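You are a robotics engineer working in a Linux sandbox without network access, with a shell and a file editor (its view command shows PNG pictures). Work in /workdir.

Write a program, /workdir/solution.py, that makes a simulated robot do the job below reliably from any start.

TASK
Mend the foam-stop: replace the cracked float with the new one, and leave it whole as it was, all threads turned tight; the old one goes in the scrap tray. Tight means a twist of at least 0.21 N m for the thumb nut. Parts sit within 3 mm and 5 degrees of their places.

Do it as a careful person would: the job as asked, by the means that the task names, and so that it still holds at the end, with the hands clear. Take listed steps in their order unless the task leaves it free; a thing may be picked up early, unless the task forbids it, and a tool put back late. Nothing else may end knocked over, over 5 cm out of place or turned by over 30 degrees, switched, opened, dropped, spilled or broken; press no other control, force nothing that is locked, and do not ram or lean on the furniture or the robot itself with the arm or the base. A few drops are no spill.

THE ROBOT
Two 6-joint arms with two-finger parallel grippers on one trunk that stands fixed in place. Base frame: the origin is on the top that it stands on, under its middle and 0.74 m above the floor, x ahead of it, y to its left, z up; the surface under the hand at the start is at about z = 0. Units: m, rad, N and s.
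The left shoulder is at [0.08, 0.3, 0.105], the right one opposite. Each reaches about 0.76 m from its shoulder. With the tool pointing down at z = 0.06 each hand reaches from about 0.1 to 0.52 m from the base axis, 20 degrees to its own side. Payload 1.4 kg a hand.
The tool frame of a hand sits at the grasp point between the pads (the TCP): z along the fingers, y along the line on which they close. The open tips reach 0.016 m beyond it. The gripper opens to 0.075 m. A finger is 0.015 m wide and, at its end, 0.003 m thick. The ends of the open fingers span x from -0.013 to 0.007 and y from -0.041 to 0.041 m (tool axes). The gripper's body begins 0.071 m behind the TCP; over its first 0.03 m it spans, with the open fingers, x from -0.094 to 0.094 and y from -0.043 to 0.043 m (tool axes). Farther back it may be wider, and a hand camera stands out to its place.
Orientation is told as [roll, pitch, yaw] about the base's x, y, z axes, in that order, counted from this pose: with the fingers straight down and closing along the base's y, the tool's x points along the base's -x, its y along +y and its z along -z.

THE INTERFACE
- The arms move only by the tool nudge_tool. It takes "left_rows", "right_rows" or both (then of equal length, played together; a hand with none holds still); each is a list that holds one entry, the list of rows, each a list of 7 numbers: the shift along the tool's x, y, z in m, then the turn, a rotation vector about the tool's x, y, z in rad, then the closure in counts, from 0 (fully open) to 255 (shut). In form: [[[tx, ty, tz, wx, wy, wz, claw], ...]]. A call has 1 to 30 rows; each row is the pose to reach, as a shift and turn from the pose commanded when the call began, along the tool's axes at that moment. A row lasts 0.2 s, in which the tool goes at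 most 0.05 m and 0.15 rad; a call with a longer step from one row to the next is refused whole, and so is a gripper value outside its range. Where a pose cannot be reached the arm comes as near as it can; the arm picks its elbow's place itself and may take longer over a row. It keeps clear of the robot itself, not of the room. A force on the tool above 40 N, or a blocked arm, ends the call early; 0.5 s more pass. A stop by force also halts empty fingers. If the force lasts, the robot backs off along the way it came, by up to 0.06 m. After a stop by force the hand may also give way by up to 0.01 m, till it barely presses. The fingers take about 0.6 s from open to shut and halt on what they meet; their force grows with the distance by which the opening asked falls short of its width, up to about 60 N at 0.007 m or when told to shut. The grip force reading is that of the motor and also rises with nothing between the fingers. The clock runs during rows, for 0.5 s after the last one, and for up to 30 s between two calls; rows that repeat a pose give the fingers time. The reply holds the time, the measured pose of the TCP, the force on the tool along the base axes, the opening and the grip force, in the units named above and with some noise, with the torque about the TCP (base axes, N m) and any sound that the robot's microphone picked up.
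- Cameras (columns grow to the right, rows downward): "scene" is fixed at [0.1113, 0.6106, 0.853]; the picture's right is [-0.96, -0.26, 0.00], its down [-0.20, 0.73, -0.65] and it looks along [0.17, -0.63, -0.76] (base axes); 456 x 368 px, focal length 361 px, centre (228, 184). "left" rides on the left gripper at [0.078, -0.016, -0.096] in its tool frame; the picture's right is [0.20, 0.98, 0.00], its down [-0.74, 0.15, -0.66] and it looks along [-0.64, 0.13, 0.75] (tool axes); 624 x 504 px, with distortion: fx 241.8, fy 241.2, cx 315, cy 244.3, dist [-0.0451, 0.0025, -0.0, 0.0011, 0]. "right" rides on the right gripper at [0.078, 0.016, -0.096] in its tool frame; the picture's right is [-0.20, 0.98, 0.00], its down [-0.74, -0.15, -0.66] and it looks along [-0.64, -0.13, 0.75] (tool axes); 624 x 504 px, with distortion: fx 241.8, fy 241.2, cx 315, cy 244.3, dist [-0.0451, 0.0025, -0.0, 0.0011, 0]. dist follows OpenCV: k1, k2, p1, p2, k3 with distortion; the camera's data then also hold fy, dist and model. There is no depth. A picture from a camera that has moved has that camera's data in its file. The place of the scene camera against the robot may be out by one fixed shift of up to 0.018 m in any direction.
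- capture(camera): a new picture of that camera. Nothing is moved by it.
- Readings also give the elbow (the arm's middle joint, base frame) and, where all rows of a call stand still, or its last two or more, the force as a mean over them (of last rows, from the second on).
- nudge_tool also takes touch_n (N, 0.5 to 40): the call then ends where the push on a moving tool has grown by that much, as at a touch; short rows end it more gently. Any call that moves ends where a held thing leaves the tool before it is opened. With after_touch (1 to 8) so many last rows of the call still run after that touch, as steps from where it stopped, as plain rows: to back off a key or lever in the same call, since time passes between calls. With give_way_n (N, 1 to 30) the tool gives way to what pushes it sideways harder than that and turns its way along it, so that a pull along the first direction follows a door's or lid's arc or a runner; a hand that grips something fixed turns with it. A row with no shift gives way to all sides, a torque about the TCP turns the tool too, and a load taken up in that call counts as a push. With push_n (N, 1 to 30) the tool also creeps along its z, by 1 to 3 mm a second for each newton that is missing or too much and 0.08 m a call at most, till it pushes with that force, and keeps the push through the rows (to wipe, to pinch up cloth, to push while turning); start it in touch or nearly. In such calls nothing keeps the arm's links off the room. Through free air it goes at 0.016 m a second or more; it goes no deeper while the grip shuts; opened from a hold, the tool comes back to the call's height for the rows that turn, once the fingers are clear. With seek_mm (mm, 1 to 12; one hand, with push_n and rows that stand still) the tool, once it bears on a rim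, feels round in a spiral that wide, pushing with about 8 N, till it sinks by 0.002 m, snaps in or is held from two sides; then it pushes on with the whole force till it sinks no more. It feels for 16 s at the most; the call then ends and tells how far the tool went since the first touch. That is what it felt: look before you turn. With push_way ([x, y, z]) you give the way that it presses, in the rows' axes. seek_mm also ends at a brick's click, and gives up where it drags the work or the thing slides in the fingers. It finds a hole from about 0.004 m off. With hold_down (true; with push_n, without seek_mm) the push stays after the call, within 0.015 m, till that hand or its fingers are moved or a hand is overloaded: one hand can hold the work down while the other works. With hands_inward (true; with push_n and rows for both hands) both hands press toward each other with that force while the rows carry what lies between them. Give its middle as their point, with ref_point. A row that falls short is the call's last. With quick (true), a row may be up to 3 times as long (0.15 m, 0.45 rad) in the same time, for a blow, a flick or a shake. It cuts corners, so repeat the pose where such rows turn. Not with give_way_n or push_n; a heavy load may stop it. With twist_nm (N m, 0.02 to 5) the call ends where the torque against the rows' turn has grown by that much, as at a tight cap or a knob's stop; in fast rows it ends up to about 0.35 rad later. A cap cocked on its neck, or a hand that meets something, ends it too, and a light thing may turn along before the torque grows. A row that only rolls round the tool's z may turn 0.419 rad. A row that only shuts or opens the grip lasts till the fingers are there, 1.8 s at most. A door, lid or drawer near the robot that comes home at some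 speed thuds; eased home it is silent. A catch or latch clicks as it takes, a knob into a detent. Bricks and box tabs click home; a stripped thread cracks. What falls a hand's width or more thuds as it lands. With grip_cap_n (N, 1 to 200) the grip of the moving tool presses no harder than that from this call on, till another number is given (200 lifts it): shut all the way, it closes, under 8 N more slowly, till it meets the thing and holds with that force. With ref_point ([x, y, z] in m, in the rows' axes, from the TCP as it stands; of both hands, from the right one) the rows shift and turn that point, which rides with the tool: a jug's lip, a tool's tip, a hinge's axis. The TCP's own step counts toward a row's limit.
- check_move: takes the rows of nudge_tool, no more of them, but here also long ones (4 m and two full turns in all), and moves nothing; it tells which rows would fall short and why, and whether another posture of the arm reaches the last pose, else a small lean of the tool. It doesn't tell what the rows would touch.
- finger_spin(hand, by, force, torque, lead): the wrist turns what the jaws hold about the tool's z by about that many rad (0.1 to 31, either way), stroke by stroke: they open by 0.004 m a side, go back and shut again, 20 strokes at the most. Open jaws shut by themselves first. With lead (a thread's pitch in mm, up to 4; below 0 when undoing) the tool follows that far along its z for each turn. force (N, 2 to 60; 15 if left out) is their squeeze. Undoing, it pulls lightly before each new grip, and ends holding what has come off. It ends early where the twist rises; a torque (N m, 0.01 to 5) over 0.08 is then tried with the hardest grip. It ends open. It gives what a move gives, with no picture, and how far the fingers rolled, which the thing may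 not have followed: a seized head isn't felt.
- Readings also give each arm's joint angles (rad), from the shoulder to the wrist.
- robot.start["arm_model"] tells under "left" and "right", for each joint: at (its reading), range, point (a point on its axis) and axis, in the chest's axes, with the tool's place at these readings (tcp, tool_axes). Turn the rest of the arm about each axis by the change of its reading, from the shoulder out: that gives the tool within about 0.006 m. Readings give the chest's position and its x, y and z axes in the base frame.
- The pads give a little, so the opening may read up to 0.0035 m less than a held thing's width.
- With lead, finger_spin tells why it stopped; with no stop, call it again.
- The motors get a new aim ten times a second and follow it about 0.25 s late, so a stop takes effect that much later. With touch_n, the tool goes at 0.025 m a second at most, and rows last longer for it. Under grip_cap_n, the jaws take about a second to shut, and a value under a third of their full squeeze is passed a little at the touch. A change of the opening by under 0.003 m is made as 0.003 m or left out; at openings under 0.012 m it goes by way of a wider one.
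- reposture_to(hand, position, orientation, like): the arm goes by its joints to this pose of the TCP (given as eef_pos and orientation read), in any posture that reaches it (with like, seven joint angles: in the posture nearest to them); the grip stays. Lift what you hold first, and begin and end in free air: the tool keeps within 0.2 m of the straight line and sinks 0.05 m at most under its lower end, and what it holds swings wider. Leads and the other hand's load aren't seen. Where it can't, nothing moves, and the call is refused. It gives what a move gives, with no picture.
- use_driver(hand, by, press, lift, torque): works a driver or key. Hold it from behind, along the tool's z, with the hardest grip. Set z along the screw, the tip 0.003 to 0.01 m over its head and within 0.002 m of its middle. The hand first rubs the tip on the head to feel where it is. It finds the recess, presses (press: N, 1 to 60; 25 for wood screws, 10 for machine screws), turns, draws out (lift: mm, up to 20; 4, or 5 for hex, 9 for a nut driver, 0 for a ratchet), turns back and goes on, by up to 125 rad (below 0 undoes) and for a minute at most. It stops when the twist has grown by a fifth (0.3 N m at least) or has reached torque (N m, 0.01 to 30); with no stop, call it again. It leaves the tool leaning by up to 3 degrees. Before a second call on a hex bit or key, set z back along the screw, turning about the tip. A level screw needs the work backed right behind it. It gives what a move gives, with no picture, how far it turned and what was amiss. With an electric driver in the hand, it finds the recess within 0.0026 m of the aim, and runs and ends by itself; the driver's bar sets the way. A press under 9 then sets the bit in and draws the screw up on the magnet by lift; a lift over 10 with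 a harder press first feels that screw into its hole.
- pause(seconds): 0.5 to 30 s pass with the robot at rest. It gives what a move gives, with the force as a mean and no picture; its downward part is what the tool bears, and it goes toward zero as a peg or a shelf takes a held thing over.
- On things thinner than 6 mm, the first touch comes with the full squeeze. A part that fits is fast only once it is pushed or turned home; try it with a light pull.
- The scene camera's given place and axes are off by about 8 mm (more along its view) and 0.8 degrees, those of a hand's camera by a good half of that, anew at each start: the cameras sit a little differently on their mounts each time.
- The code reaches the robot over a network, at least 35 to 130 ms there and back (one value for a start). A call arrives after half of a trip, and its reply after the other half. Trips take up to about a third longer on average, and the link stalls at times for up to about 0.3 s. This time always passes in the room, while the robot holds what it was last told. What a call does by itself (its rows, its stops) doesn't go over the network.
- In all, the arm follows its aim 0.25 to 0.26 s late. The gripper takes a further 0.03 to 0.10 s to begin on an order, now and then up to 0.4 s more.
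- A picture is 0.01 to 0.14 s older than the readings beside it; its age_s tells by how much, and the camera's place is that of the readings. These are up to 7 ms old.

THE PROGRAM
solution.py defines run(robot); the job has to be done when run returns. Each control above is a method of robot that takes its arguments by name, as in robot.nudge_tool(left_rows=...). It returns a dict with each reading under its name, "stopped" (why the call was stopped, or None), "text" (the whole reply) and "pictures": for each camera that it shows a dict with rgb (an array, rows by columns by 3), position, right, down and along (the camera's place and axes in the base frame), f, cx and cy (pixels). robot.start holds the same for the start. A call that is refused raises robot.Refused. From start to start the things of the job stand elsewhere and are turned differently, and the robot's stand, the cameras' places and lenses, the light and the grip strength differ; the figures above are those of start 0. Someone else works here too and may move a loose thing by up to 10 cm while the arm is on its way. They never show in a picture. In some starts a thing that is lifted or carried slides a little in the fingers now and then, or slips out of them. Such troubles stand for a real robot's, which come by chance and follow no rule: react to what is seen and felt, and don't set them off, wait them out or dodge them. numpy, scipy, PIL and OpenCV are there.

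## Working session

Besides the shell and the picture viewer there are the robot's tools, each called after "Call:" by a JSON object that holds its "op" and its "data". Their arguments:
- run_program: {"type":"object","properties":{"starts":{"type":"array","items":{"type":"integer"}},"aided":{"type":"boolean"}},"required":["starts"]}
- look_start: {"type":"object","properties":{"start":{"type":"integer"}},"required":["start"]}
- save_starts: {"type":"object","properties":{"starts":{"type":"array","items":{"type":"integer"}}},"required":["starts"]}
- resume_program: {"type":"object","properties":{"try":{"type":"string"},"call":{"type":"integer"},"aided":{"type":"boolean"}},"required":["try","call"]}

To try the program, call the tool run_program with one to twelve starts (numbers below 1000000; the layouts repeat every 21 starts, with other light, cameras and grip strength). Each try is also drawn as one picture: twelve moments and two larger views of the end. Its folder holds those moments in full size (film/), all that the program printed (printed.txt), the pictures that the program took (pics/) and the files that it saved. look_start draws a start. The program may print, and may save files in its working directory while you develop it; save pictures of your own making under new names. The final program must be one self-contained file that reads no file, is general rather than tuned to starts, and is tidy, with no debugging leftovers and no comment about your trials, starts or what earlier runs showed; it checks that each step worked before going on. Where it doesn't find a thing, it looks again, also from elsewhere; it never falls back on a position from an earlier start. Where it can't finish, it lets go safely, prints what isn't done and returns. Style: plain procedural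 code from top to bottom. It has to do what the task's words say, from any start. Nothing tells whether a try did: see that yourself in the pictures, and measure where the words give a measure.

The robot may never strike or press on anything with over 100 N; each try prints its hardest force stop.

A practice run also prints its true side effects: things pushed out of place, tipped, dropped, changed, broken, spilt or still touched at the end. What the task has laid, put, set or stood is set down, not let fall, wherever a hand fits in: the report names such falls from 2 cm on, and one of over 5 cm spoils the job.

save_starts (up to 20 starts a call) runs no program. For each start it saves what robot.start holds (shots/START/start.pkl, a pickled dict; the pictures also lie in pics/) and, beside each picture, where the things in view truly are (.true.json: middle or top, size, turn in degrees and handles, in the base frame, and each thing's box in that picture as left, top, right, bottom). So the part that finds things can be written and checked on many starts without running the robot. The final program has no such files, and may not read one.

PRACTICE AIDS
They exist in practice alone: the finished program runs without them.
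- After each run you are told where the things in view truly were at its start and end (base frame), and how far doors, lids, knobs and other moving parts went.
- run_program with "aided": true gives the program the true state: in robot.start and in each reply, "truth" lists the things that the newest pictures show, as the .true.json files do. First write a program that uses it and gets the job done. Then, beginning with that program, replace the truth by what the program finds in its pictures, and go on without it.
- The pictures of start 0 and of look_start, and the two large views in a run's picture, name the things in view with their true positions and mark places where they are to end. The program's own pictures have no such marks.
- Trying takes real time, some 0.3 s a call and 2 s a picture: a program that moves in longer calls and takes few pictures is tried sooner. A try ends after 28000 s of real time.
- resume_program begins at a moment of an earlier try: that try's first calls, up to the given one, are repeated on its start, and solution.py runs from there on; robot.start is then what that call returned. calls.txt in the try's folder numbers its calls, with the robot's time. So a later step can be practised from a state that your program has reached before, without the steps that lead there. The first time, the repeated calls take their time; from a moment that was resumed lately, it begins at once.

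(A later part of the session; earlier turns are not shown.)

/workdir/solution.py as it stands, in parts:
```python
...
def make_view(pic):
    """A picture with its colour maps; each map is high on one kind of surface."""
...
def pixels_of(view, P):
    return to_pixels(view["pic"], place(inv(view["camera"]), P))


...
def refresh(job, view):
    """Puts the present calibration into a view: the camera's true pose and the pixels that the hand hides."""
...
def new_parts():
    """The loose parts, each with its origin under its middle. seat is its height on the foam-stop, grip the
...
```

```bash
cd /workdir/runs; grep -h DROP 016_*/log.txt | awk 'NR%2==0' | sort | cut -c1-130; for s in 2 11; do echo == $s; sed -n '14,200p' 016_start$s/log.txt | cut -c1-215; done; echo; tail -22 016_start16/log.txt | cut -c1-250
```

```text
DROP chamber z 0.12 from [ 298.99 -320.92    0.  ] to [0.222, -0.33, 0.027] -83.0 90
DROP chamber z 0.12 from [ 298.99 -320.92    0.  ] to [0.295, -0.322, 0.045] -127.0 0
DROP chamber z 0.12 from [ 298.99 -320.92    0.  ] to [0.72, -0.348, 0.027] 3.0 90
DROP chamber z 0.12 from [ 299.09 -320.82    0.  ] to [0.311, -0.266, 0.027] 167.0 90
DROP chamber z 0.12 from [ 299.29 -320.82    0.  ] to [0.299, -0.321, 0.045] -133.0 0
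DROP chamber z 0.174 from [ 298.99 -320.92    0.  ] to [0.298, -0.324, 0.045] -128.0 0
DROP chamber z 0.174 from [ 299.09 -320.72    0.  ] to [0.297, -0.318, 0.045] -135.0 0
DROP chamber z 0.174 from [ 299.09 -320.82    0.  ] to [0.296, -0.319, 0.045] -127.0 0
DROP chamber z 0.174 from [ 299.09 -320.92    0.  ] to [0.155, -0.385, 0.027] -119.0 90
DROP chamber z 0.174 from [ 299.09 -321.22    0.  ] to [0.403, -0.373, 0.027] 18.0 90
DROP cover z 0.12 from [ 264.79 -443.19    0.  ] to [0.306, -0.378, 0.012] 98.0 180
DROP cover z 0.12 from [ 264.79 -443.69    0.  ] to [0.259, -0.452, 0.012] -156.0 0
DROP cover z 0.174 from [ 264.69 -443.39    0.  ] to [0.249, -0.51, 0.012] -134.0 0
DROP cover z 0.174 from [ 264.69 -443.39    0.  ] to [0.267, -0.432, 0.012] -158.0 0
DROP cover z 0.174 from [ 264.69 -443.39    0.  ] to [0.276, -0.426, 0.012] -157.0 0
DROP cover z 0.174 from [ 264.69 -443.39    0.  ] to [0.316, -0.394, 0.012] 64.0 180
DROP cover z 0.174 from [ 264.79 -443.29    0.  ] to [0.265, -0.449, 0.012] -167.0 0
DROP cover z 0.174 from [ 264.79 -443.29    0.  ] to [0.266, -0.437, 0.012] -157.0 0
DROP cover z 0.174 from [ 264.79 -443.39    0.  ] to [0.267, -0.362, 0.012] -44.0 0
DROP cover z 0.174 from [ 264.99 -443.29    0.  ] to [0.269, -0.434, 0.012] -166.0 0
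DROP new float z 0.12 from [ 304.22 -388.93    0.  ] to [0.324, -0.23, 0.02] -40.0 102
DROP new float z 0.12 from [ 304.22 -388.93    0.  ] to [0.332, -0.394, 0.043] -8.0 0
DROP new float z 0.12 from [ 304.32 -388.73    0.  ] to [0.393, -0.469, 0.017] 27.0 90
DROP new float z 0.12 from [ 304.32 -388.83    0.  ] to [0.322, -0.38, 0.017] 136.0 90
DROP new float z 0.174 from [ 304.22 -388.93    0.  ] to [0.346, -0.376, 0.017] -71.0 90
DROP new float z 0.174 from [ 304.22 -388.93    0.  ] to [0.4, -0.214, 0.016] -174.0 90
DROP new float z 0.174 from [ 304.32 -388.83    0.  ] to [0.355, -0.388, 0.017] 94.0 90
DROP new float z 0.174 from [ 304.32 -389.23    0.  ] to [0.333, -0.356, 0.017] 144.0 90
DROP old float z 0.12 from [304.16   8.9    0.  ] to [0.302, 0.009, 0.02] -78.0 0
DROP old float z 0.12 from [304.26   9.     0.  ] to [0.297, 0.002, 0.017] -50.0 90
DROP old float z 0.12 from [304.26   9.1    0.  ] to [0.307, 0.012, 0.02] -79.0 0
DROP old float z 0.174 from [304.16   8.9    0.  ] to [0.187, 0.207, 0.017] 29.0 90
DROP old float z 0.174 from [304.16   8.9    0.  ] to [0.265, 0.019, 0.017] -108.0 90
DROP old float z 0.174 from [304.16   8.9    0.  ] to [0.301, 0.011, 0.02] -69.0 0
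DROP old float z 0.174 from [304.26   8.6    0.  ] to [0.301, 0.008, 0.02] -77.0 0
DROP old float z 0.174 from [304.26   8.9    0.  ] to [0.284, -0.021, 0.017] -32.0 90
DROP old float z 0.174 from [304.26   9.     0.  ] to [0.264, 0.001, 0.017] -78.0 90
DROP thumb nut z 0.12 from [ 184.9  -516.51    0.  ] to [0.052, -0.563, 0.01] -180.0 180
DROP thumb nut z 0.12 from [ 185.   -516.31    0.  ] to [0.186, -0.516, 0.01] 112.0 0
DROP thumb nut z 0.12 from [ 185.   -516.51    0.  ] to [0.185, -0.515, 0.01] 22.0 0
DROP thumb nut z 0.174 from [ 184.9  -516.51    0.  ] to [0.187, -0.516, 0.01] 44.0 0
DROP thumb nut z 0.174 from [ 184.9  -516.51    0.  ] to [0.189, -0.519, 0.01] 38.0 0
DROP thumb nut z 0.174 from [ 184.9  -516.51    0.  ] to [0.275, -0.425, 0.01] -135.0 180
DROP thumb nut z 0.174 from [ 185.   -516.41    0.  ] to [0.187, -0.515, 0.01] 40.0 0
DROP thumb nut z 0.174 from [ 185.   -516.41    0.  ] to [0.198, -0.522, 0.01] 7.0 0
DROP thumb nut z 0.174 from [ 185.   -516.81    0.  ] to [0.182, -0.517, 0.01] 33.0 0
DROP thumb nut z 0.174 from [ 185.2  -516.41    0.  ] to [0.188, -0.52, 0.01] 38.0 0
== 2
  fit 14 tool [(0.91, 42)]
  fit 15 unit [(0.85, 248)]
right unit [ 298.01 -150.21    0.  ] dq [-0.03 -0.01  0.28  2.88  2.4  -2.06] cam [ 1.36  2.14 -6.77] [ 0.42  0.55 -0.02]
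  fit 16 new float [(0.96, 70)]
  found new float [ 362.21 -302.04    0.46]
     TRUE new float [0.363, -0.302, 0.02] yaw 174.0 tilt 0
KEPT found t 17.9
t=29 stroke 1.88..-1.89 right [ 298.72 -151.32  168.38] tilt 1.1 y_z 1.1 open 0.0302 grip 52.0 F [-1.5, 0.2, 0.2] M [0.09, 0.19, -0.03] None
t=38 stroke 1.90..-1.89 right [ 298.71 -150.63  168.84] tilt 0.6 y_z 0.6 open 0.0311 grip 23.9 F [0.4, 1.3, 1.2] M [0.04, 0.14, -0.04] None
t=46 stroke 1.89..-1.90 right [ 298.63 -151.21  169.36] tilt 0.5 y_z 0.5 open 0.0305 grip 24.6 F [-0.9, 1.5, 3.6] M [-0.14, 0.12, -0.06] None
t=54 stroke 1.89..-1.89 right [ 299.65 -152.    168.81] tilt 0.9 y_z 0.9 open 0.0305 grip 24.4 F [-0.5, 0.2, -0.8] M [0.02, 0.06, -0.02] None
t=62 stroke 1.89..-1.89 right [ 298.86 -151.5   169.15] tilt 0.7 y_z 0.7 open 0.0307 grip 22.8 F [-1.5, 0.0, -0.9] M [-0.07, 0.06, -0.05] None
t=71 stroke 1.91..-1.90 right [ 298.75 -151.5   168.29] tilt 0.9 y_z 0.9 open 0.0311 grip 24.6 F [-2.3, -0.5, -0.3] M [0.12, -0.09, -0.05] None
t=79 stroke 1.89..-1.89 right [ 297.51 -149.92  168.87] tilt 0.6 y_z 0.5 open 0.0311 grip 24.5 F [-1.1, 0.3, 0.7] M [0.08, 0.08, -0.07] None
t=87 stroke 1.90..-1.90 right [ 299.61 -151.52  169.68] tilt 0.8 y_z 0.6 open 0.0311 grip 25.0 F [1.1, 1.9, 0.4] M [-0.23, 0.17, -0.04] None
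t=96 stroke 1.89..-1.90 right [ 298.88 -151.72  166.84] tilt 0.9 y_z 0.9 open 0.0306 grip 23.8 F [-1.3, 0.1, -0.8] M [-0.11, 0.03, -0.04] None
t=104 stroke 1.90..-1.90 right [ 298.3  -151.09  168.1 ] tilt 0.9 y_z 0.9 open 0.031 grip 24.2 F [0.4, 0.0, 0.8] M [0.04, 0.07, -0.06] None
t=113 stroke 1.89..-1.89 right [ 299.18 -150.3   171.83] tilt 0.7 y_z 0.7 open 0.0307 grip 24.4 F [-0.2, -0.7, 0.2] M [-0.01, 0.04, -0.01] None
t=120 shut on thumb nut right [ 296.19 -151.12  174.63] tilt 9.2 y_z 0.2 open 0.0308 grip 24.6 F [1.1, 2.1, 0.9] M [-0.37, -0.1, -0.03] None
t=121 feel 194.6 right [ 296.1  -150.76  174.59] tilt 8.6 y_z 0.1 open 0.0308 grip 24.0 F [-0.6, 0.8, 0.7] M [-0.07, -0.1, 0.01] stopped in row 3 (right hand): the force on the tool changed by as much as was asked; 
t=122 feel 174.4 right [ 296.03 -150.62  174.76] tilt 9.2 y_z 0.1 open 0.0308 grip 24.5 F [2.0, 0.4, 2.2] M [-0.08, 0.11, 0.07] None
t=133 stroke 1.89..-0.58 right [ 316.48 -131.45  169.04] tilt 5.0 y_z -1.1 open 0.0 grip 24.4 F [0.0, -0.2, 0.1] M [0.01, -0.05, 0.0] stopped in row 7 (right hand): the held thing left the tool; the commanded pose i
KEPT end t 140.4
== 11
  fit 14 tool [(0.85, 51)]
  fit 15 unit [(0.85, 253)]
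right unit [ 295.57 -150.26    0.  ] dq [-0.04 -0.23  0.66  2.98  2.13 -3.08] cam [-6.77 -0.8   3.5 ] [-0.01  0.23  0.3 ]
  fit 16 new float [(0.86, 64)]
  found new float [ 257.29 -264.2     0.42]
     TRUE new float [0.259, -0.266, 0.02] yaw 111.0 tilt 0
KEPT found t 18.7
t=30 stroke 1.89..-1.89 right [ 296.9  -151.44  170.31] tilt 0.7 y_z 0.7 open 0.03 grip 56.2 F [-2.4, 2.6, 2.5] M [-0.01, 0.01, -0.05] None
t=39 stroke 1.90..-1.90 right [ 296.8  -151.31  168.75] tilt 0.8 y_z 0.8 open 0.0305 grip 22.2 F [-1.5, 0.8, 0.1] M [-0.02, -0.04, -0.06] None
t=46 stroke 1.90..-1.90 right [ 297.13 -150.5   171.02] tilt 0.8 y_z 0.5 open 0.031 grip 20.8 F [0.0, 0.9, 3.0] M [0.03, 0.13, -0.04] None
t=54 stroke 1.90..-1.90 right [ 297.5  -151.76  170.38] tilt 0.9 y_z 0.9 open 0.0312 grip 20.9 F [-2.4, -0.8, -0.4] M [0.22, -0.27, -0.06] None
t=62 stroke 1.90..-1.90 right [ 297.58 -151.98  168.8 ] tilt 0.8 y_z 0.8 open 0.0305 grip 21.0 F [0.0, 1.6, 2.1] M [-0.18, 0.18, -0.05] None
t=70 stroke 1.90..-1.89 right [ 296.38 -151.02  169.73] tilt 0.7 y_z 0.7 open 0.031 grip 20.8 F [-0.5, 0.6, 0.5] M [0.02, 0.15, -0.04] None
t=79 stroke 1.90..-1.89 right [ 296.53 -150.99  168.92] tilt 1.0 y_z 0.9 open 0.0312 grip 21.9 F [-0.5, 0.1, 2.9] M [-0.02, 0.12, -0.03] None
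t=88 stroke 1.90..-1.89 right [ 297.31 -151.36  169.94] tilt 0.5 y_z 0.5 open 0.0307 grip 20.4 F [-0.1, 0.4, 2.0] M [-0.06, 0.15, -0.06] None
t=97 stroke 1.90..-1.90 right [ 295.95 -150.87  168.04] tilt 0.7 y_z 0.4 open 0.0305 grip 22.0 F [0.0, 1.7, 0.4] M [-0.13, 0.17, -0.01] None
t=106 stroke 1.90..-1.89 right [ 296.68 -150.69  170.06] tilt 1.0 y_z 1.0 open 0.0312 grip 21.9 F [-0.1, 0.2, 1.8] M [-0.09, 0.11, -0.03] None
t=115 stroke 1.89..-1.89 right [ 297.18 -150.83  170.35] tilt 0.3 y_z 0.2 open 0.0312 grip 20.9 F [-1.4, -0.4, -0.8] M [0.01, 0.0, -0.03] None
t=121 shut on thumb nut right [ 295.01 -150.59  174.15] tilt 9.3 y_z 0.1 open 0.031 grip 21.0 F [0.6, 1.5, 0.5] M [-0.02, 0.03, -0.05] None
t=122 feel 194.1 right [ 294.82 -150.5   174.41] tilt 9.1 y_z 0.0 open 0.031 grip 20.8 F [0.9, -0.2, 1.2] M [-0.1, 0.05, 0.01] stopped in row 3 (right hand): the force on the tool changed by as much as was asked; th
t=123 feel 174.4 right [ 294.62 -150.36  174.38] tilt 9.3 y_z 0.1 open 0.031 grip 20.8 F [1.3, 0.7, 0.8] M [-0.05, 0.14, -0.03] None
t=135 stroke 1.89..-0.28 right [ 317.17 -136.32  170.02] tilt 5.1 y_z -0.3 open 0.0 grip 43.3 F [-0.8, 0.2, -1.3] M [0.02, 0.0, 0.01] stopped in row 6 (right hand): the held thing left the tool; the commanded pose i
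t=144 stroke 1.92..-1.87 right [ 303.66 -155.51  172.21] tilt 0.4 y_z 0.4 open 0.0305 grip 22.0 F [3.4, -3.9, -1.2] M [-0.04, -0.01, -0.01] None
t=151 shut on thumb nut right [ 294.5  -150.41  174.35] tilt 9.2 y_z -0.1 open 0.0305 grip 22.5 F [-0.9, 1.5, 1.7] M [-0.23, -0.1, 0.04] None
t=152 feel 194.3 right [ 294.62 -150.34  174.54] tilt 8.6 y_z -0.0 open 0.0305 grip 21.8 F [0.3, 0.1, 0.3] M [-0.17, 0.06, 0.05] stopped in row 3 (right hand): the force on the tool changed by as much as was asked; 
t=153 feel 174.4 right [ 295.14 -151.17  174.6 ] tilt 9.5 y_z -0.0 open 0.0305 grip 21.8 F [0.8, 1.8, 1.7] M [-0.18, 0.03, 0.01] None
t=164 stroke 1.91..-1.90 right [ 297.34 -151.34  170.67] tilt 1.1 y_z 1.0 open 0.0307 grip 22.0 F [-0.9, 1.1, 0.3] M [0.01, 0.01, -0.01] None
t=173 stroke 1.89..-1.89 right [ 298.21 -152.26  169.59] tilt 0.6 y_z 0.6 open 0.0307 grip 20.8 F [0.6, 0.0, 1.0] M [-0.08, 0.07, -0.06] None
t=179 shut on thumb nut right [ 295.54 -150.29  173.69] tilt 9.1 y_z -0.1 open 0.031 grip 21.2 F [0.7, 0.7, -0.2] M [-0.02, -0.03, -0.02] None
t=180 feel 193.7 right [ 295.6  -150.21  173.86] tilt 8.8 y_z -0.2 open 0.031 grip 21.0 F [1.5, -0.2, 1.0] M [0.01, 0.11, 0.0] stopped in row 3 (right hand): the force on the tool changed by as much as was asked; th
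t=181 feel 174.4 right [ 295.38 -150.04  173.9 ] tilt 9.2 y_z -0.1 open 0.031 grip 21.3 F [0.3, 1.1, 0.6] M [0.05, 0.14, -0.03] None
t=193 stroke 1.89..-1.90 right [ 297.1  -150.27  170.38] tilt 1.3 y_z 1.3 open 0.0307 grip 21.1 F [-1.9, 0.0, -0.4] M [0.04, 0.05, -0.03] None
t=200 stroke 1.89..-1.89 right [ 296.63 -151.16  169.14] tilt 1.4 y_z 1.3 open 0.031 grip 21.0 F [-2.1, 0.9, 0.0] M [0.05, -0.03, -0.05] None
t=209 stroke 1.89..-1.90 right [ 297.78 -151.48  168.56] tilt 0.8 y_z 0.7 open 0.0315 grip 21.2 F [-1.4, 2.2, -0.4] M [0.01, -0.13, 0.01] None
t=215 shut on thumb nut right [ 294.36 -150.38  174.63] tilt 9.1 y_z 0.2 open 0.0305 grip 21.5 F [1.0, -0.5, 0.3] M [-0.01, -0.03, 0.0] None
t=216 feel 194.6 right [ 294.41 -150.4   174.78] tilt 8.8 y_z 0.0 open 0.0305 grip 21.6 F [1.8, 0.1, 0.8] M [0.06, 0.24, -0.03] stopped in row 3 (right hand): the force on the tool changed by as much as was asked; t
t=217 feel 174.4 right [ 294.41 -150.34  174.64] tilt 9.1 y_z 0.0 open 0.0305 grip 21.4 F [-0.7, -0.2, 0.6] M [0.0, 0.17, 0.03] None
t=228 stroke 1.90..-0.43 right [ 313.26 -130.4   170.36] tilt 5.7 y_z -0.0 open 0.0 grip 42.9 F [0.2, -0.3, 0.4] M [-0.01, 0.0, 0.0] stopped in row 7 (right hand): the held thing left the tool; the commanded pose is
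KEPT end t 235.5

t=211 shut on chamber right [ 244.88 -152.42  120.38] tilt 24.9 y_z 0.1 open 0.0521 grip 22.7 F [-0.3, -0.7, 1.1] M [0.03, 0.06, -0.04] None
t=218 feel 252.4 right [ 244.75 -153.01  250.25] tilt 24.5 y_z 0.2 open 0.0521 grip 22.2 F [-0.1, -0.5, -1.5] M [0.02, 0.0, 0.03] None
     TRUE clear chamber [0.244, -0.153, 0.217] yaw -90.0 tilt 0
DROP chamber z 0.12 from [ 299.29 -320.82    0.  ] to [0.299, -0.321, 0.045] -133.0 0
DROP chamber z 0.12 from [ 299.29 -320.82    0.  ] to [0.299, -0.321, 0.045] -133.0 0
  fit 19 tool [(0.85, 44)]
  fit 20 unit [(0.79, 111)]
  fit 21 tool [(0.8, 43)]
  fit 22 unit [(0.82, 164)]
  fit 23 tool [(0.87, 45)]
  fit 24 unit [(0.77, 154)]
left unit [ 246.21 -152.37    0.  ] dq [ 0.24 -0.15  0.09  1.94  1.38  0.76] cam [ 1.81 -1.   -0.52] [ 0.03 -0.03 -0.1 ]
  fit 25 unit [(0.72, 201)]
t=276 shut on old float left [ 245.41 -147.74   80.01] tilt 44.8 y_z -0.1 open 0.0321 grip 20.4 F [0.2, 0.2, 0.7] M [-0.02, 0.01, -0.01] None
t=280 feel 204.0 left [ 244.53 -147.14  119.6 ] tilt 44.3 y_z -0.2 open 0.0059 grip 25.5 F [-1.3, -0.8, 0.7] M [0.49, -0.22, 0.11] stopped in row 10 (left hand): the held thing left the tool; the commanded pose is now the measured one
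t=280 LOST left [ 244.53 -147.14  119.6 ] tilt 44.3 y_z -0.2 open 0.0059 grip 25.5 F [-1.3, -0.8, 0.7] M [0.49, -0.22, 0.11] stopped in row 10 (left hand): the held thing left the tool; the commanded pose is now the measured one
     TEXT ['stopped in row 10 (left hand): the held thing left the tool; the commanded pose is now the measured one']
SLIP old float
  fit 26 new float [(0.83, 67)]
  found new float [ 188.8  -253.84    0.13]
     TRUE new float [0.189, -0.253, 0.02] yaw -115.0 tilt 0
KEPT end t 297.9
```

```bash
cd /workdir/runs; sed -n '20,200p' 014_start2/log.txt | cut -c1-190 | tail -32; echo; tail -36 015_start2/log.txt | cut -c1-170; sed -n '70,92p' 016_start2/calls.txt | cut -c1-200
```

```text
       [('chamber ', [0.295, -0.152, 0.137], -90.0, 0), ('thumb nu', [0.295, -0.152, 0.16], -166.0, 0)]
t=51 stroke 1.89..-1.90 right [ 284.94 -160.28  169.17] tilt 0.8 y_z 0.7 open 0.0311 grip 23.9 F [-0.3, 0.0, 1.4] M [-0.01, 0.14, -0.02] None
       [('chamber ', [0.295, -0.152, 0.137], -90.0, 0), ('thumb nu', [0.295, -0.152, 0.16], 50.0, 0)]
t=60 stroke 1.89..-1.90 right [ 285.12 -160.63  170.39] tilt 0.2 y_z 0.1 open 0.0311 grip 24.4 F [-0.2, 1.0, 0.8] M [-0.1, 0.2, -0.06] None
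       [('chamber ', [0.295, -0.152, 0.137], -90.0, 0), ('thumb nu', [0.295, -0.152, 0.161], -96.0, 0)]
t=69 stroke 1.89..-1.90 right [ 284.92 -160.71  169.28] tilt 0.7 y_z 0.6 open 0.0311 grip 24.7 F [-1.9, 0.8, 3.7] M [-0.1, 0.09, -0.06] None
       [('chamber ', [0.295, -0.152, 0.137], -90.0, 0), ('thumb nu', [0.295, -0.152, 0.162], 116.0, 0)]
t=76 stroke 1.89..-1.88 right [ 285.04 -159.88  170.27] tilt 1.1 y_z 1.1 open 0.0308 grip 24.3 F [-2.5, -1.0, 0.7] M [0.35, -0.17, -0.09] None
       [('chamber ', [0.295, -0.152, 0.137], -90.0, 0), ('thumb nu', [0.295, -0.152, 0.162], -30.0, 0)]
t=84 stroke 1.89..-1.89 right [ 284.63 -160.82  169.76] tilt 0.6 y_z 0.4 open 0.0309 grip 24.4 F [-0.5, 0.5, 1.2] M [0.05, 0.08, -0.03] None
       [('chamber ', [0.295, -0.152, 0.137], -90.0, 0), ('thumb nu', [0.295, -0.152, 0.163], 178.0, 0)]
t=90 stroke 1.89..-1.90 right [ 284.39 -159.91  169.83] tilt 0.5 y_z 0.4 open 0.0311 grip 24.2 F [0.4, 0.9, -0.1] M [-0.04, 0.12, -0.04] None
       [('chamber ', [0.295, -0.152, 0.137], -90.0, 0), ('thumb nu', [0.295, -0.152, 0.163], 25.0, 0)]
t=98 stroke 1.90..-1.90 right [ 284.53 -160.08  169.87] tilt 1.2 y_z 1.1 open 0.0308 grip 23.8 F [-0.9, 1.1, -0.2] M [-0.09, 0.01, -0.02] None
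       [('chamber ', [0.295, -0.152, 0.137], -90.0, 0), ('thumb nu', [0.295, -0.152, 0.164], -119.0, 0)]
t=106 stroke 1.90..-1.90 right [ 285.15 -160.2   169.27] tilt 0.1 y_z 0.1 open 0.0304 grip 25.3 F [-0.6, 0.5, 1.0] M [-0.02, 0.01, -0.01] None
       [('chamber ', [0.295, -0.152, 0.137], -90.0, 0), ('thumb nu', [0.295, -0.152, 0.165], 95.0, 1)]
       [('chamber ', [0.295, -0.152, 0.137], -90.0, 0), ('thumb nu', [0.295, -0.152, 0.164], 95.0, 0)]
KEPT turned t 107.5
       [('chamber ', [0.295, -0.152, 0.137], -90.0, 0), ('thumb nu', [0.295, -0.152, 0.164], 95.0, 0)]
       [('chamber ', [0.295, -0.152, 0.137], -90.0, 0), ('thumb nu', [0.295, -0.152, 0.164], 95.0, 0)]
t=111 shut on thumb nut right [ 283.37 -159.57  174.45] tilt 9.5 y_z 0.4 open 0.0311 grip 23.7 F [-0.3, -0.6, 0.0] M [0.0, -0.01, 0.0] None
       [('chamber ', [0.295, -0.152, 0.137], -90.0, 0), ('thumb nu', [0.295, -0.152, 0.164], 94.0, 0)]
t=112 pull right [ 284.09 -159.87  193.54] tilt 9.5 y_z 0.4 open 0.0311 grip 24.2 F [-0.3, 0.3, -1.2] M [0.02, -0.01, 0.0] None
       [('chamber ', [0.295, -0.152, 0.137], -90.0, 0), ('thumb nu', [0.295, -0.152, 0.183], 94.0, 0)]
     TEXT []
t=113 pull right [ 283.38 -160.46  194.28] tilt 9.3 y_z 0.5 open 0.0311 grip 23.8 F [-0.7, 1.0, -0.5] M [0.0, 0.0, -0.02] None
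       [('chamber ', [0.295, -0.152, 0.137], -90.0, 0), ('thumb nu', [0.294, -0.153, 0.184], 94.0, 0)]
     TEXT []
t=114 pull right [ 284.5  -160.05  195.74] tilt 9.5 y_z 0.4 open 0.0311 grip 24.5 F [0.3, -0.7, 0.1] M [0.0, 0.01, -0.02] None
       [('chamber ', [0.295, -0.152, 0.137], -90.0, 0), ('thumb nu', [0.295, -0.152, 0.185], 94.0, 0)]
     TEXT []

       [('thumb nu', [0.295, -0.152, 0.164], 71.0, 0)]
t=116 pull right [ 283.78 -158.14  174.84] tilt 8.6 y_z 0.5 open 0.0309 grip 23.8 F [0.4, 0.3, -0.7] M [0.02, -0.01, -0.03] None
       [('thumb nu', [0.295, -0.152, 0.165], 71.0, 0)]
       [('thumb nu', [0.295, -0.152, 0.164], 71.0, 0)]
       [('thumb nu', [0.295, -0.152, 0.164], 71.0, 0)]
       [('thumb nu', [0.295, -0.152, 0.164], 71.0, 0)]
t=126 turn right [ 285.85 -159.14  167.59] tilt 0.5 y_z 0.5 open 0.0311 grip 23.6 F [-0.9, 1.6, -0.5] M [-0.03, -0.04, -0.01] None
       [('thumb nu', [0.295, -0.152, 0.166], 82.0, 0)]
t=126 turn right [ 286.01 -158.93  168.88] tilt 0.7 y_z 0.5 open 0.0311 grip 23.0 F [-1.3, 0.6, -0.6] M [0.04, -0.01, -0.03] None
       [('thumb nu', [0.295, -0.153, 0.167], 93.0, 1)]
t=127 turn right [ 285.97 -158.69  168.89] tilt 0.7 y_z 0.5 open 0.0311 grip 23.4 F [0.1, 0.9, 0.7] M [-0.02, 0.04, 0.01] None
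       [('thumb nu', [0.295, -0.153, 0.167], 105.0, 1)]
t=128 turn right [ 286.25 -158.51  168.92] tilt 0.7 y_z 0.4 open 0.0311 grip 23.3 F [0.3, 0.6, -0.7] M [0.04, 0.0, 0.0] None
       [('thumb nu', [0.295, -0.153, 0.167], 116.0, 1)]
t=129 turn right [ 286.12 -158.62  169.07] tilt 0.9 y_z 0.5 open 0.0311 grip 23.0 F [-2.0, 1.2, 0.3] M [0.0, 0.01, -0.01] None
       [('thumb nu', [0.295, -0.153, 0.167], 127.0, 1)]
t=130 turn right [ 286.18 -158.45  169.49] tilt 0.8 y_z 0.5 open 0.0311 grip 23.2 F [-1.0, -0.3, -0.3] M [-0.01, -0.01, -0.05] None
       [('thumb nu', [0.296, -0.152, 0.167], 139.0, 1)]
t=131 turn right [ 286.16 -158.29  169.12] tilt 0.5 y_z 0.3 open 0.0311 grip 23.4 F [0.1, 0.6, -0.1] M [0.03, 0.04, -0.04] None
       [('thumb nu', [0.296, -0.152, 0.167], 150.0, 1)]
t=132 turn right [ 285.76 -158.16  169.25] tilt 0.4 y_z 0.2 open 0.0311 grip 23.1 F [-0.5, -0.2, 0.9] M [0.03, 0.03, 0.01] None
       [('thumb nu', [0.296, -0.152, 0.167], 162.0, 0)]
t=133 turn right [ 285.98 -158.39  169.6 ] tilt 0.2 y_z 0.1 open 0.0311 grip 23.5 F [0.2, 1.6, 0.9] M [-0.04, 0.04, -0.02] None
       [('thumb nu', [0.296, -0.152, 0.167], 173.0, 0)]
t=134 turn right [ 285.47 -158.09  169.3 ] tilt 0.5 y_z 0.3 open 0.0311 grip 23.7 F [-1.2, 0.9, 0.5] M [-0.05, 0.02, 0.03] None
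       [('thumb nu', [0.296, -0.152, 0.167], -176.0, 1)]
t=135 turn right [ 285.26 -158.39  168.86] tilt 0.2 y_z 0.1 open 0.0311 grip 23.4 F [-2.2, 0.6, 0.3] M [0.0, -0.01, -0.01] None
       [('thumb nu', [0.296, -0.152, 0.166], -164.0, 0)]
t=136 turn right [ 284.88 -158.45  168.53] tilt 0.3 y_z 0.1 open 0.0311 grip 23.5 F [-2.3, 0.8, 0.0] M [0.02, -0.03, 0.02] None
       [('thumb nu', [0.295, -0.152, 0.166], -152.0, 1)]
t=137 turn right [ 284.84 -158.95  167.35] tilt 0.5 y_z 0.3 open 0.0311 grip 23.6 F [-0.8, 0.1, -0.4] M [0.01, -0.02, -0.03] None
       [('thumb nu', [0.295, -0.152, 0.164], -141.0, 1)]
t=138 turn right [ 284.65 -159.21  167.12] tilt 0.1 y_z -0.0 open 0.0311 grip 23.1 F [-0.8, 0.4, 0.6] M [-0.05, 0.04, -0.06] None
       [('thumb nu', [0.295, -0.152, 0.164], -129.0, 1)]
t=139 pull right [ 286.94 -159.83  175.25] tilt 0.6 y_z -0.5 open 0.0311 grip 23.3 F [-1.7, -1.0, -1.3] M [0.01, 0.02, 0.03] None
       [('thumb nu', [0.297, -0.152, 0.172], -129.0, 1)]
70 104.5 s nudge_tool
71 105.4 s nudge_tool
72 108.0 s nudge_tool
73 108.8 s nudge_tool
74 110.1 s nudge_tool
75 112.7 s nudge_tool
76 113.9 s nudge_tool
77 115.7 s nudge_tool
78 116.6 s nudge_tool
79 117.4 s nudge_tool
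80 118.2 s nudge_tool
81 119.6 s nudge_tool
82 120.7 s nudge_tool
83 121.5 s nudge_tool
84 122.4 s nudge_tool
85 123.4 s nudge_tool
86 124.2 s nudge_tool
87 125.0 s nudge_tool
88 125.7 s nudge_tool
89 127.3 s nudge_tool
90 128.1 s nudge_tool
91 128.9 s nudge_tool
92 130.2 s nudge_tool
```

```bash
cd /workdir/dev; cat > ds.py <<'E'
import pickle,glob,sys
sys.path.insert(0,'/workdir')
import solution as S
from solution import *
S.dbg=lambda *a:None
S.log=lambda *a:None
TN={"cover":"chamber cover","chamber":"clear chamber","old float":"cracked float","thumb nut":"thumb nut","new float":"new float"}
def load(d):
    job=SimpleNamespace(**pickle.load(open(d+'/end.pkl','rb')))
    job.parts=new_parts(); job.held={"left":None,"right":None}
    out=[]
    for tag,pic,shot,opening,truth,mounted in pickle.load(open(d+'/shots.pkl','rb')):
        out.append(dict(tag=tag,pic=pic,shot=shot,opening=opening,truth={t['name']:t for t in truth if 'centre' in t},mounted=mounted))
    return job,out
def view_of(job,s):
    v=make_view(s['pic']); v['shot']=s['shot']; v['opening']=s['opening']
    for p,m in zip(job.parts,s['mounted']): p.mounted=m
    return refresh(job,v)
RUNS=['/workdir/runs/016_start%d'%k for k in (0,1,3,4,7,9,10,12,14,16)]
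E
cat > m1.py <<'E'
from ds import *
from PIL import Image,ImageDraw
name=sys.argv[1]; tiles=[]
for d in RUNS:
    job,shots=load(d); row=[]
    for s in shots:
        t=s['truth'].get(TN[name])
        if t and s['tag']=='near '+name and (t['tilt']>20 or len(sys.argv)>2):
            v=view_of(job,s); u=pixels_of(v,np.array([t['centre']]))[0]; w=90 if name=='chamber' else 55
            im=Image.fromarray(s['pic']['rgb']).crop((int(u[0]-w),int(u[1]-w),int(u[0]+w),int(u[1]+w))).rotate(180).resize((300,300),Image.BICUBIC)
            ImageDraw.Draw(im).text((2,2),d[-2:]+' %d'%t['tilt'],fill=(0,255,0)); tiles.append(im)
tiles=tiles[:18]
W=Image.new('RGB',(1800,300*((len(tiles)+5)//6)))
for k,im in enumerate(tiles): W.paste(im,(k%6*300,k//6*300))
W.save('/tmp/%s.png'%name.replace(' ','_'))
E
for n in "thumb nut" cover chamber "old float" "new float"; do python3 m1.py "$n"; done; python3 - <<'E'
from PIL import Image
ims=[Image.open('/tmp/%s.png'%n) for n in ('thumb_nut','cover')]
W=Image.new('RGB',(1800,sum(i.size[1] for i in ims))); y=0
for i in ims: W.paste(i,(0,y)); y+=i.size[1]
W.save('/tmp/a.png')
ims=[Image.open('/tmp/%s.png'%n).crop((0,0,1800,600)) for n in ('chamber','old_float')]
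W=Image.new('RGB',(1800,sum(i.size[1] for i in ims))); y=0
for i in ims: W.paste(i,(0,y)); y+=i.size[1]
W.save('/tmp/b.png')
E
```

```text
(no output)
```

View /tmp/a.png

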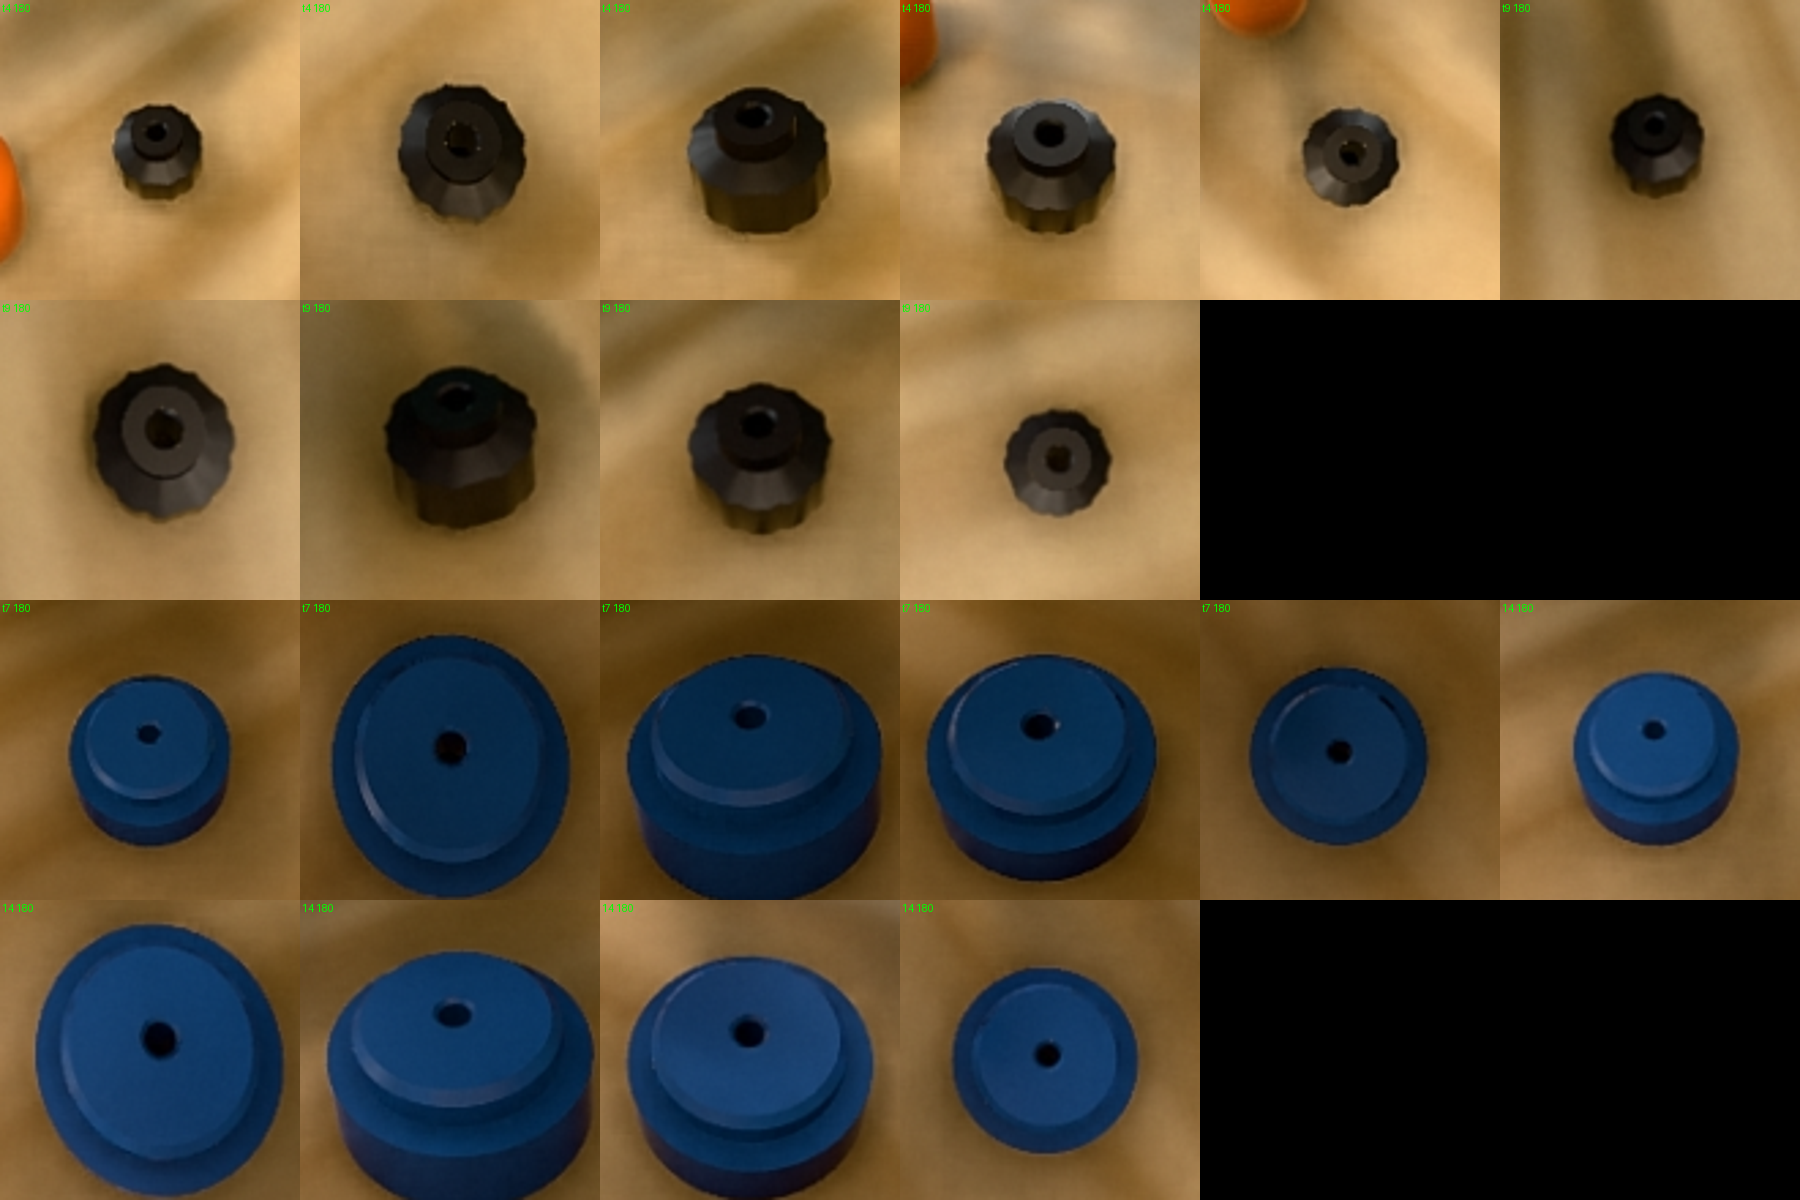

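View /tmp/b.png

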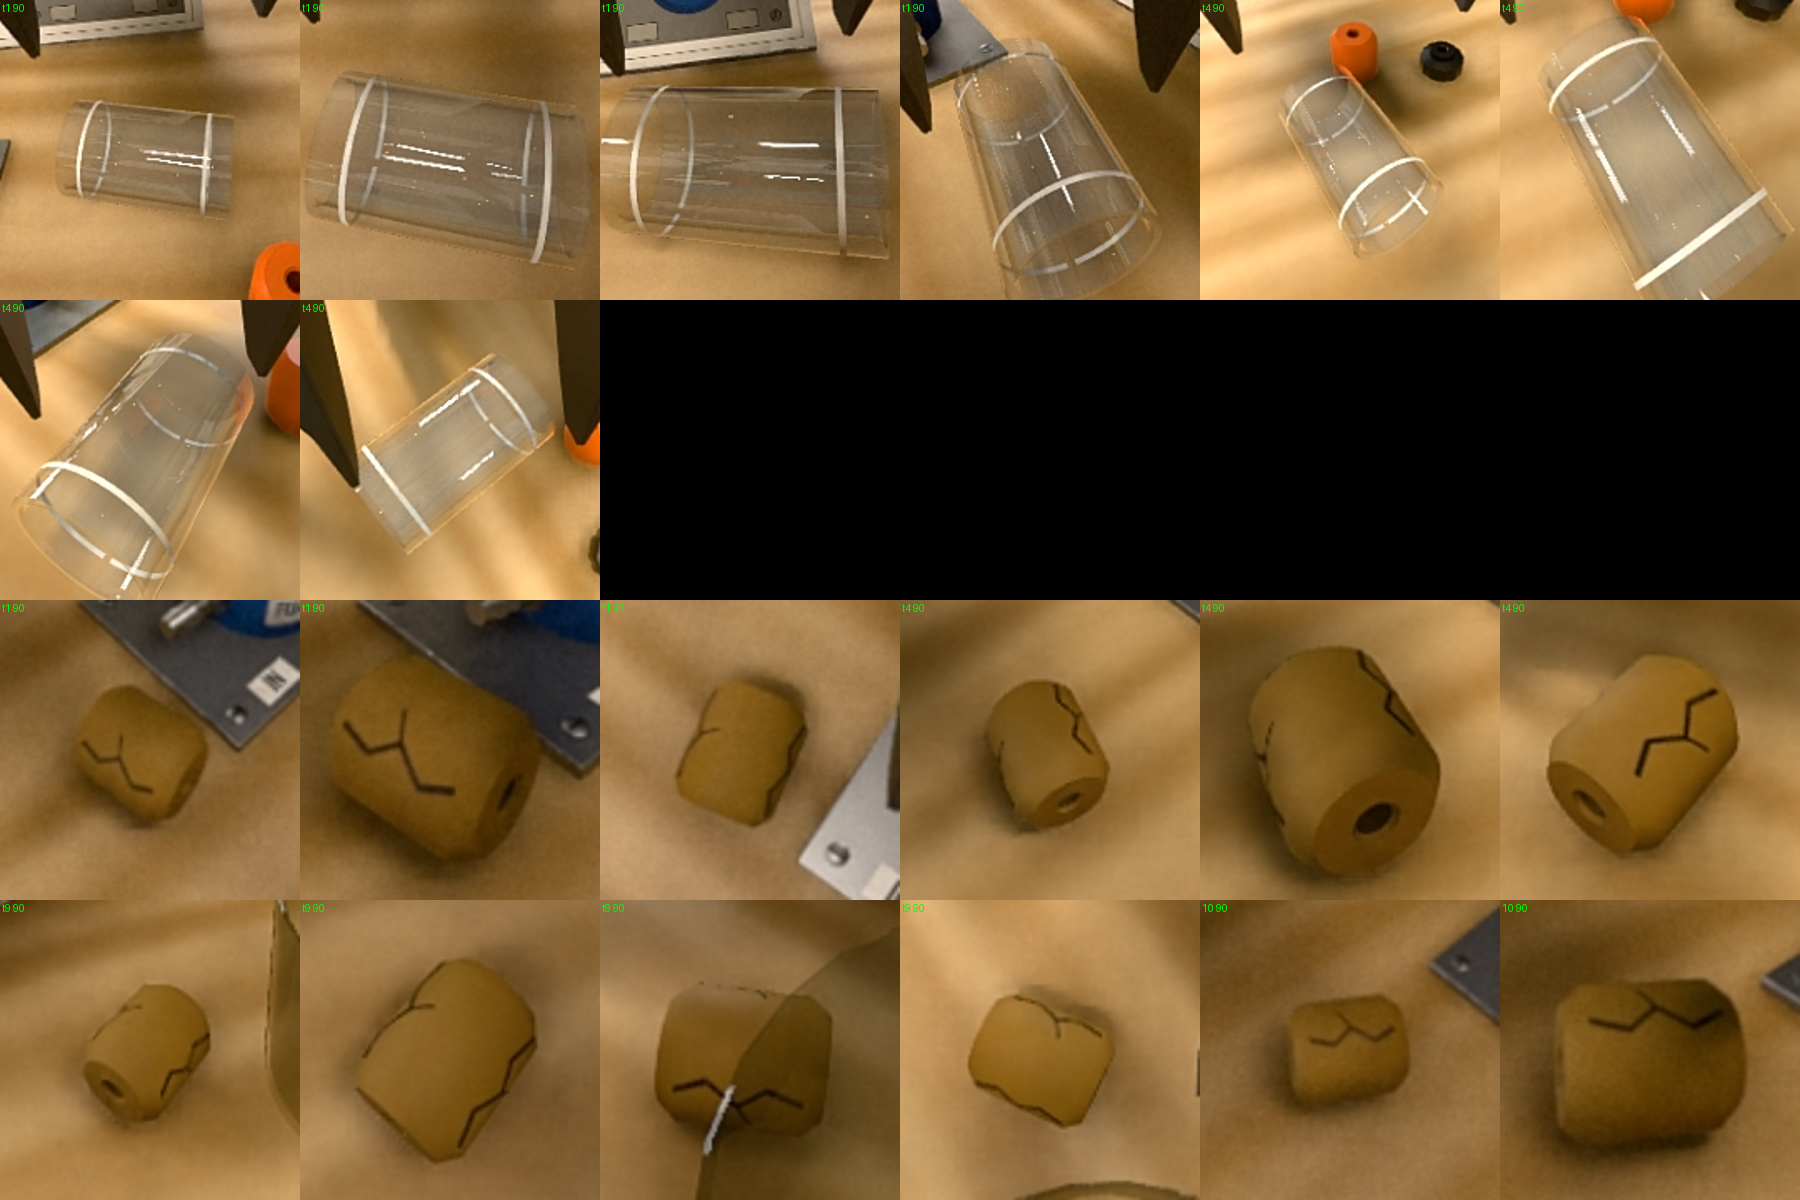

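```bash
cd /workdir/dev; cat > m2.py <<'E'
from ds import *
from PIL import Image,ImageDraw
tiles=[]
for d,ks in [(RUNS[0],(3,4)),(RUNS[1],(2,11)),(RUNS[5],(12,5)),(RUNS[4],(3,10)),(RUNS[6],(10,))]:
    job,shots=load(d); o=[s for s in shots if s['tag']=='out']
    for k in ks:
        if k<len(o): tiles.append(Image.fromarray(o[k]['pic']['rgb']).rotate(180))
W=Image.new('RGB',(624*3,504*3))
for k,im in enumerate(tiles): W.paste(im,(k%3*624,k//3*504))
W.save('/tmp/a.png')
E
python3 m2.py
```

```text
(no output)
```

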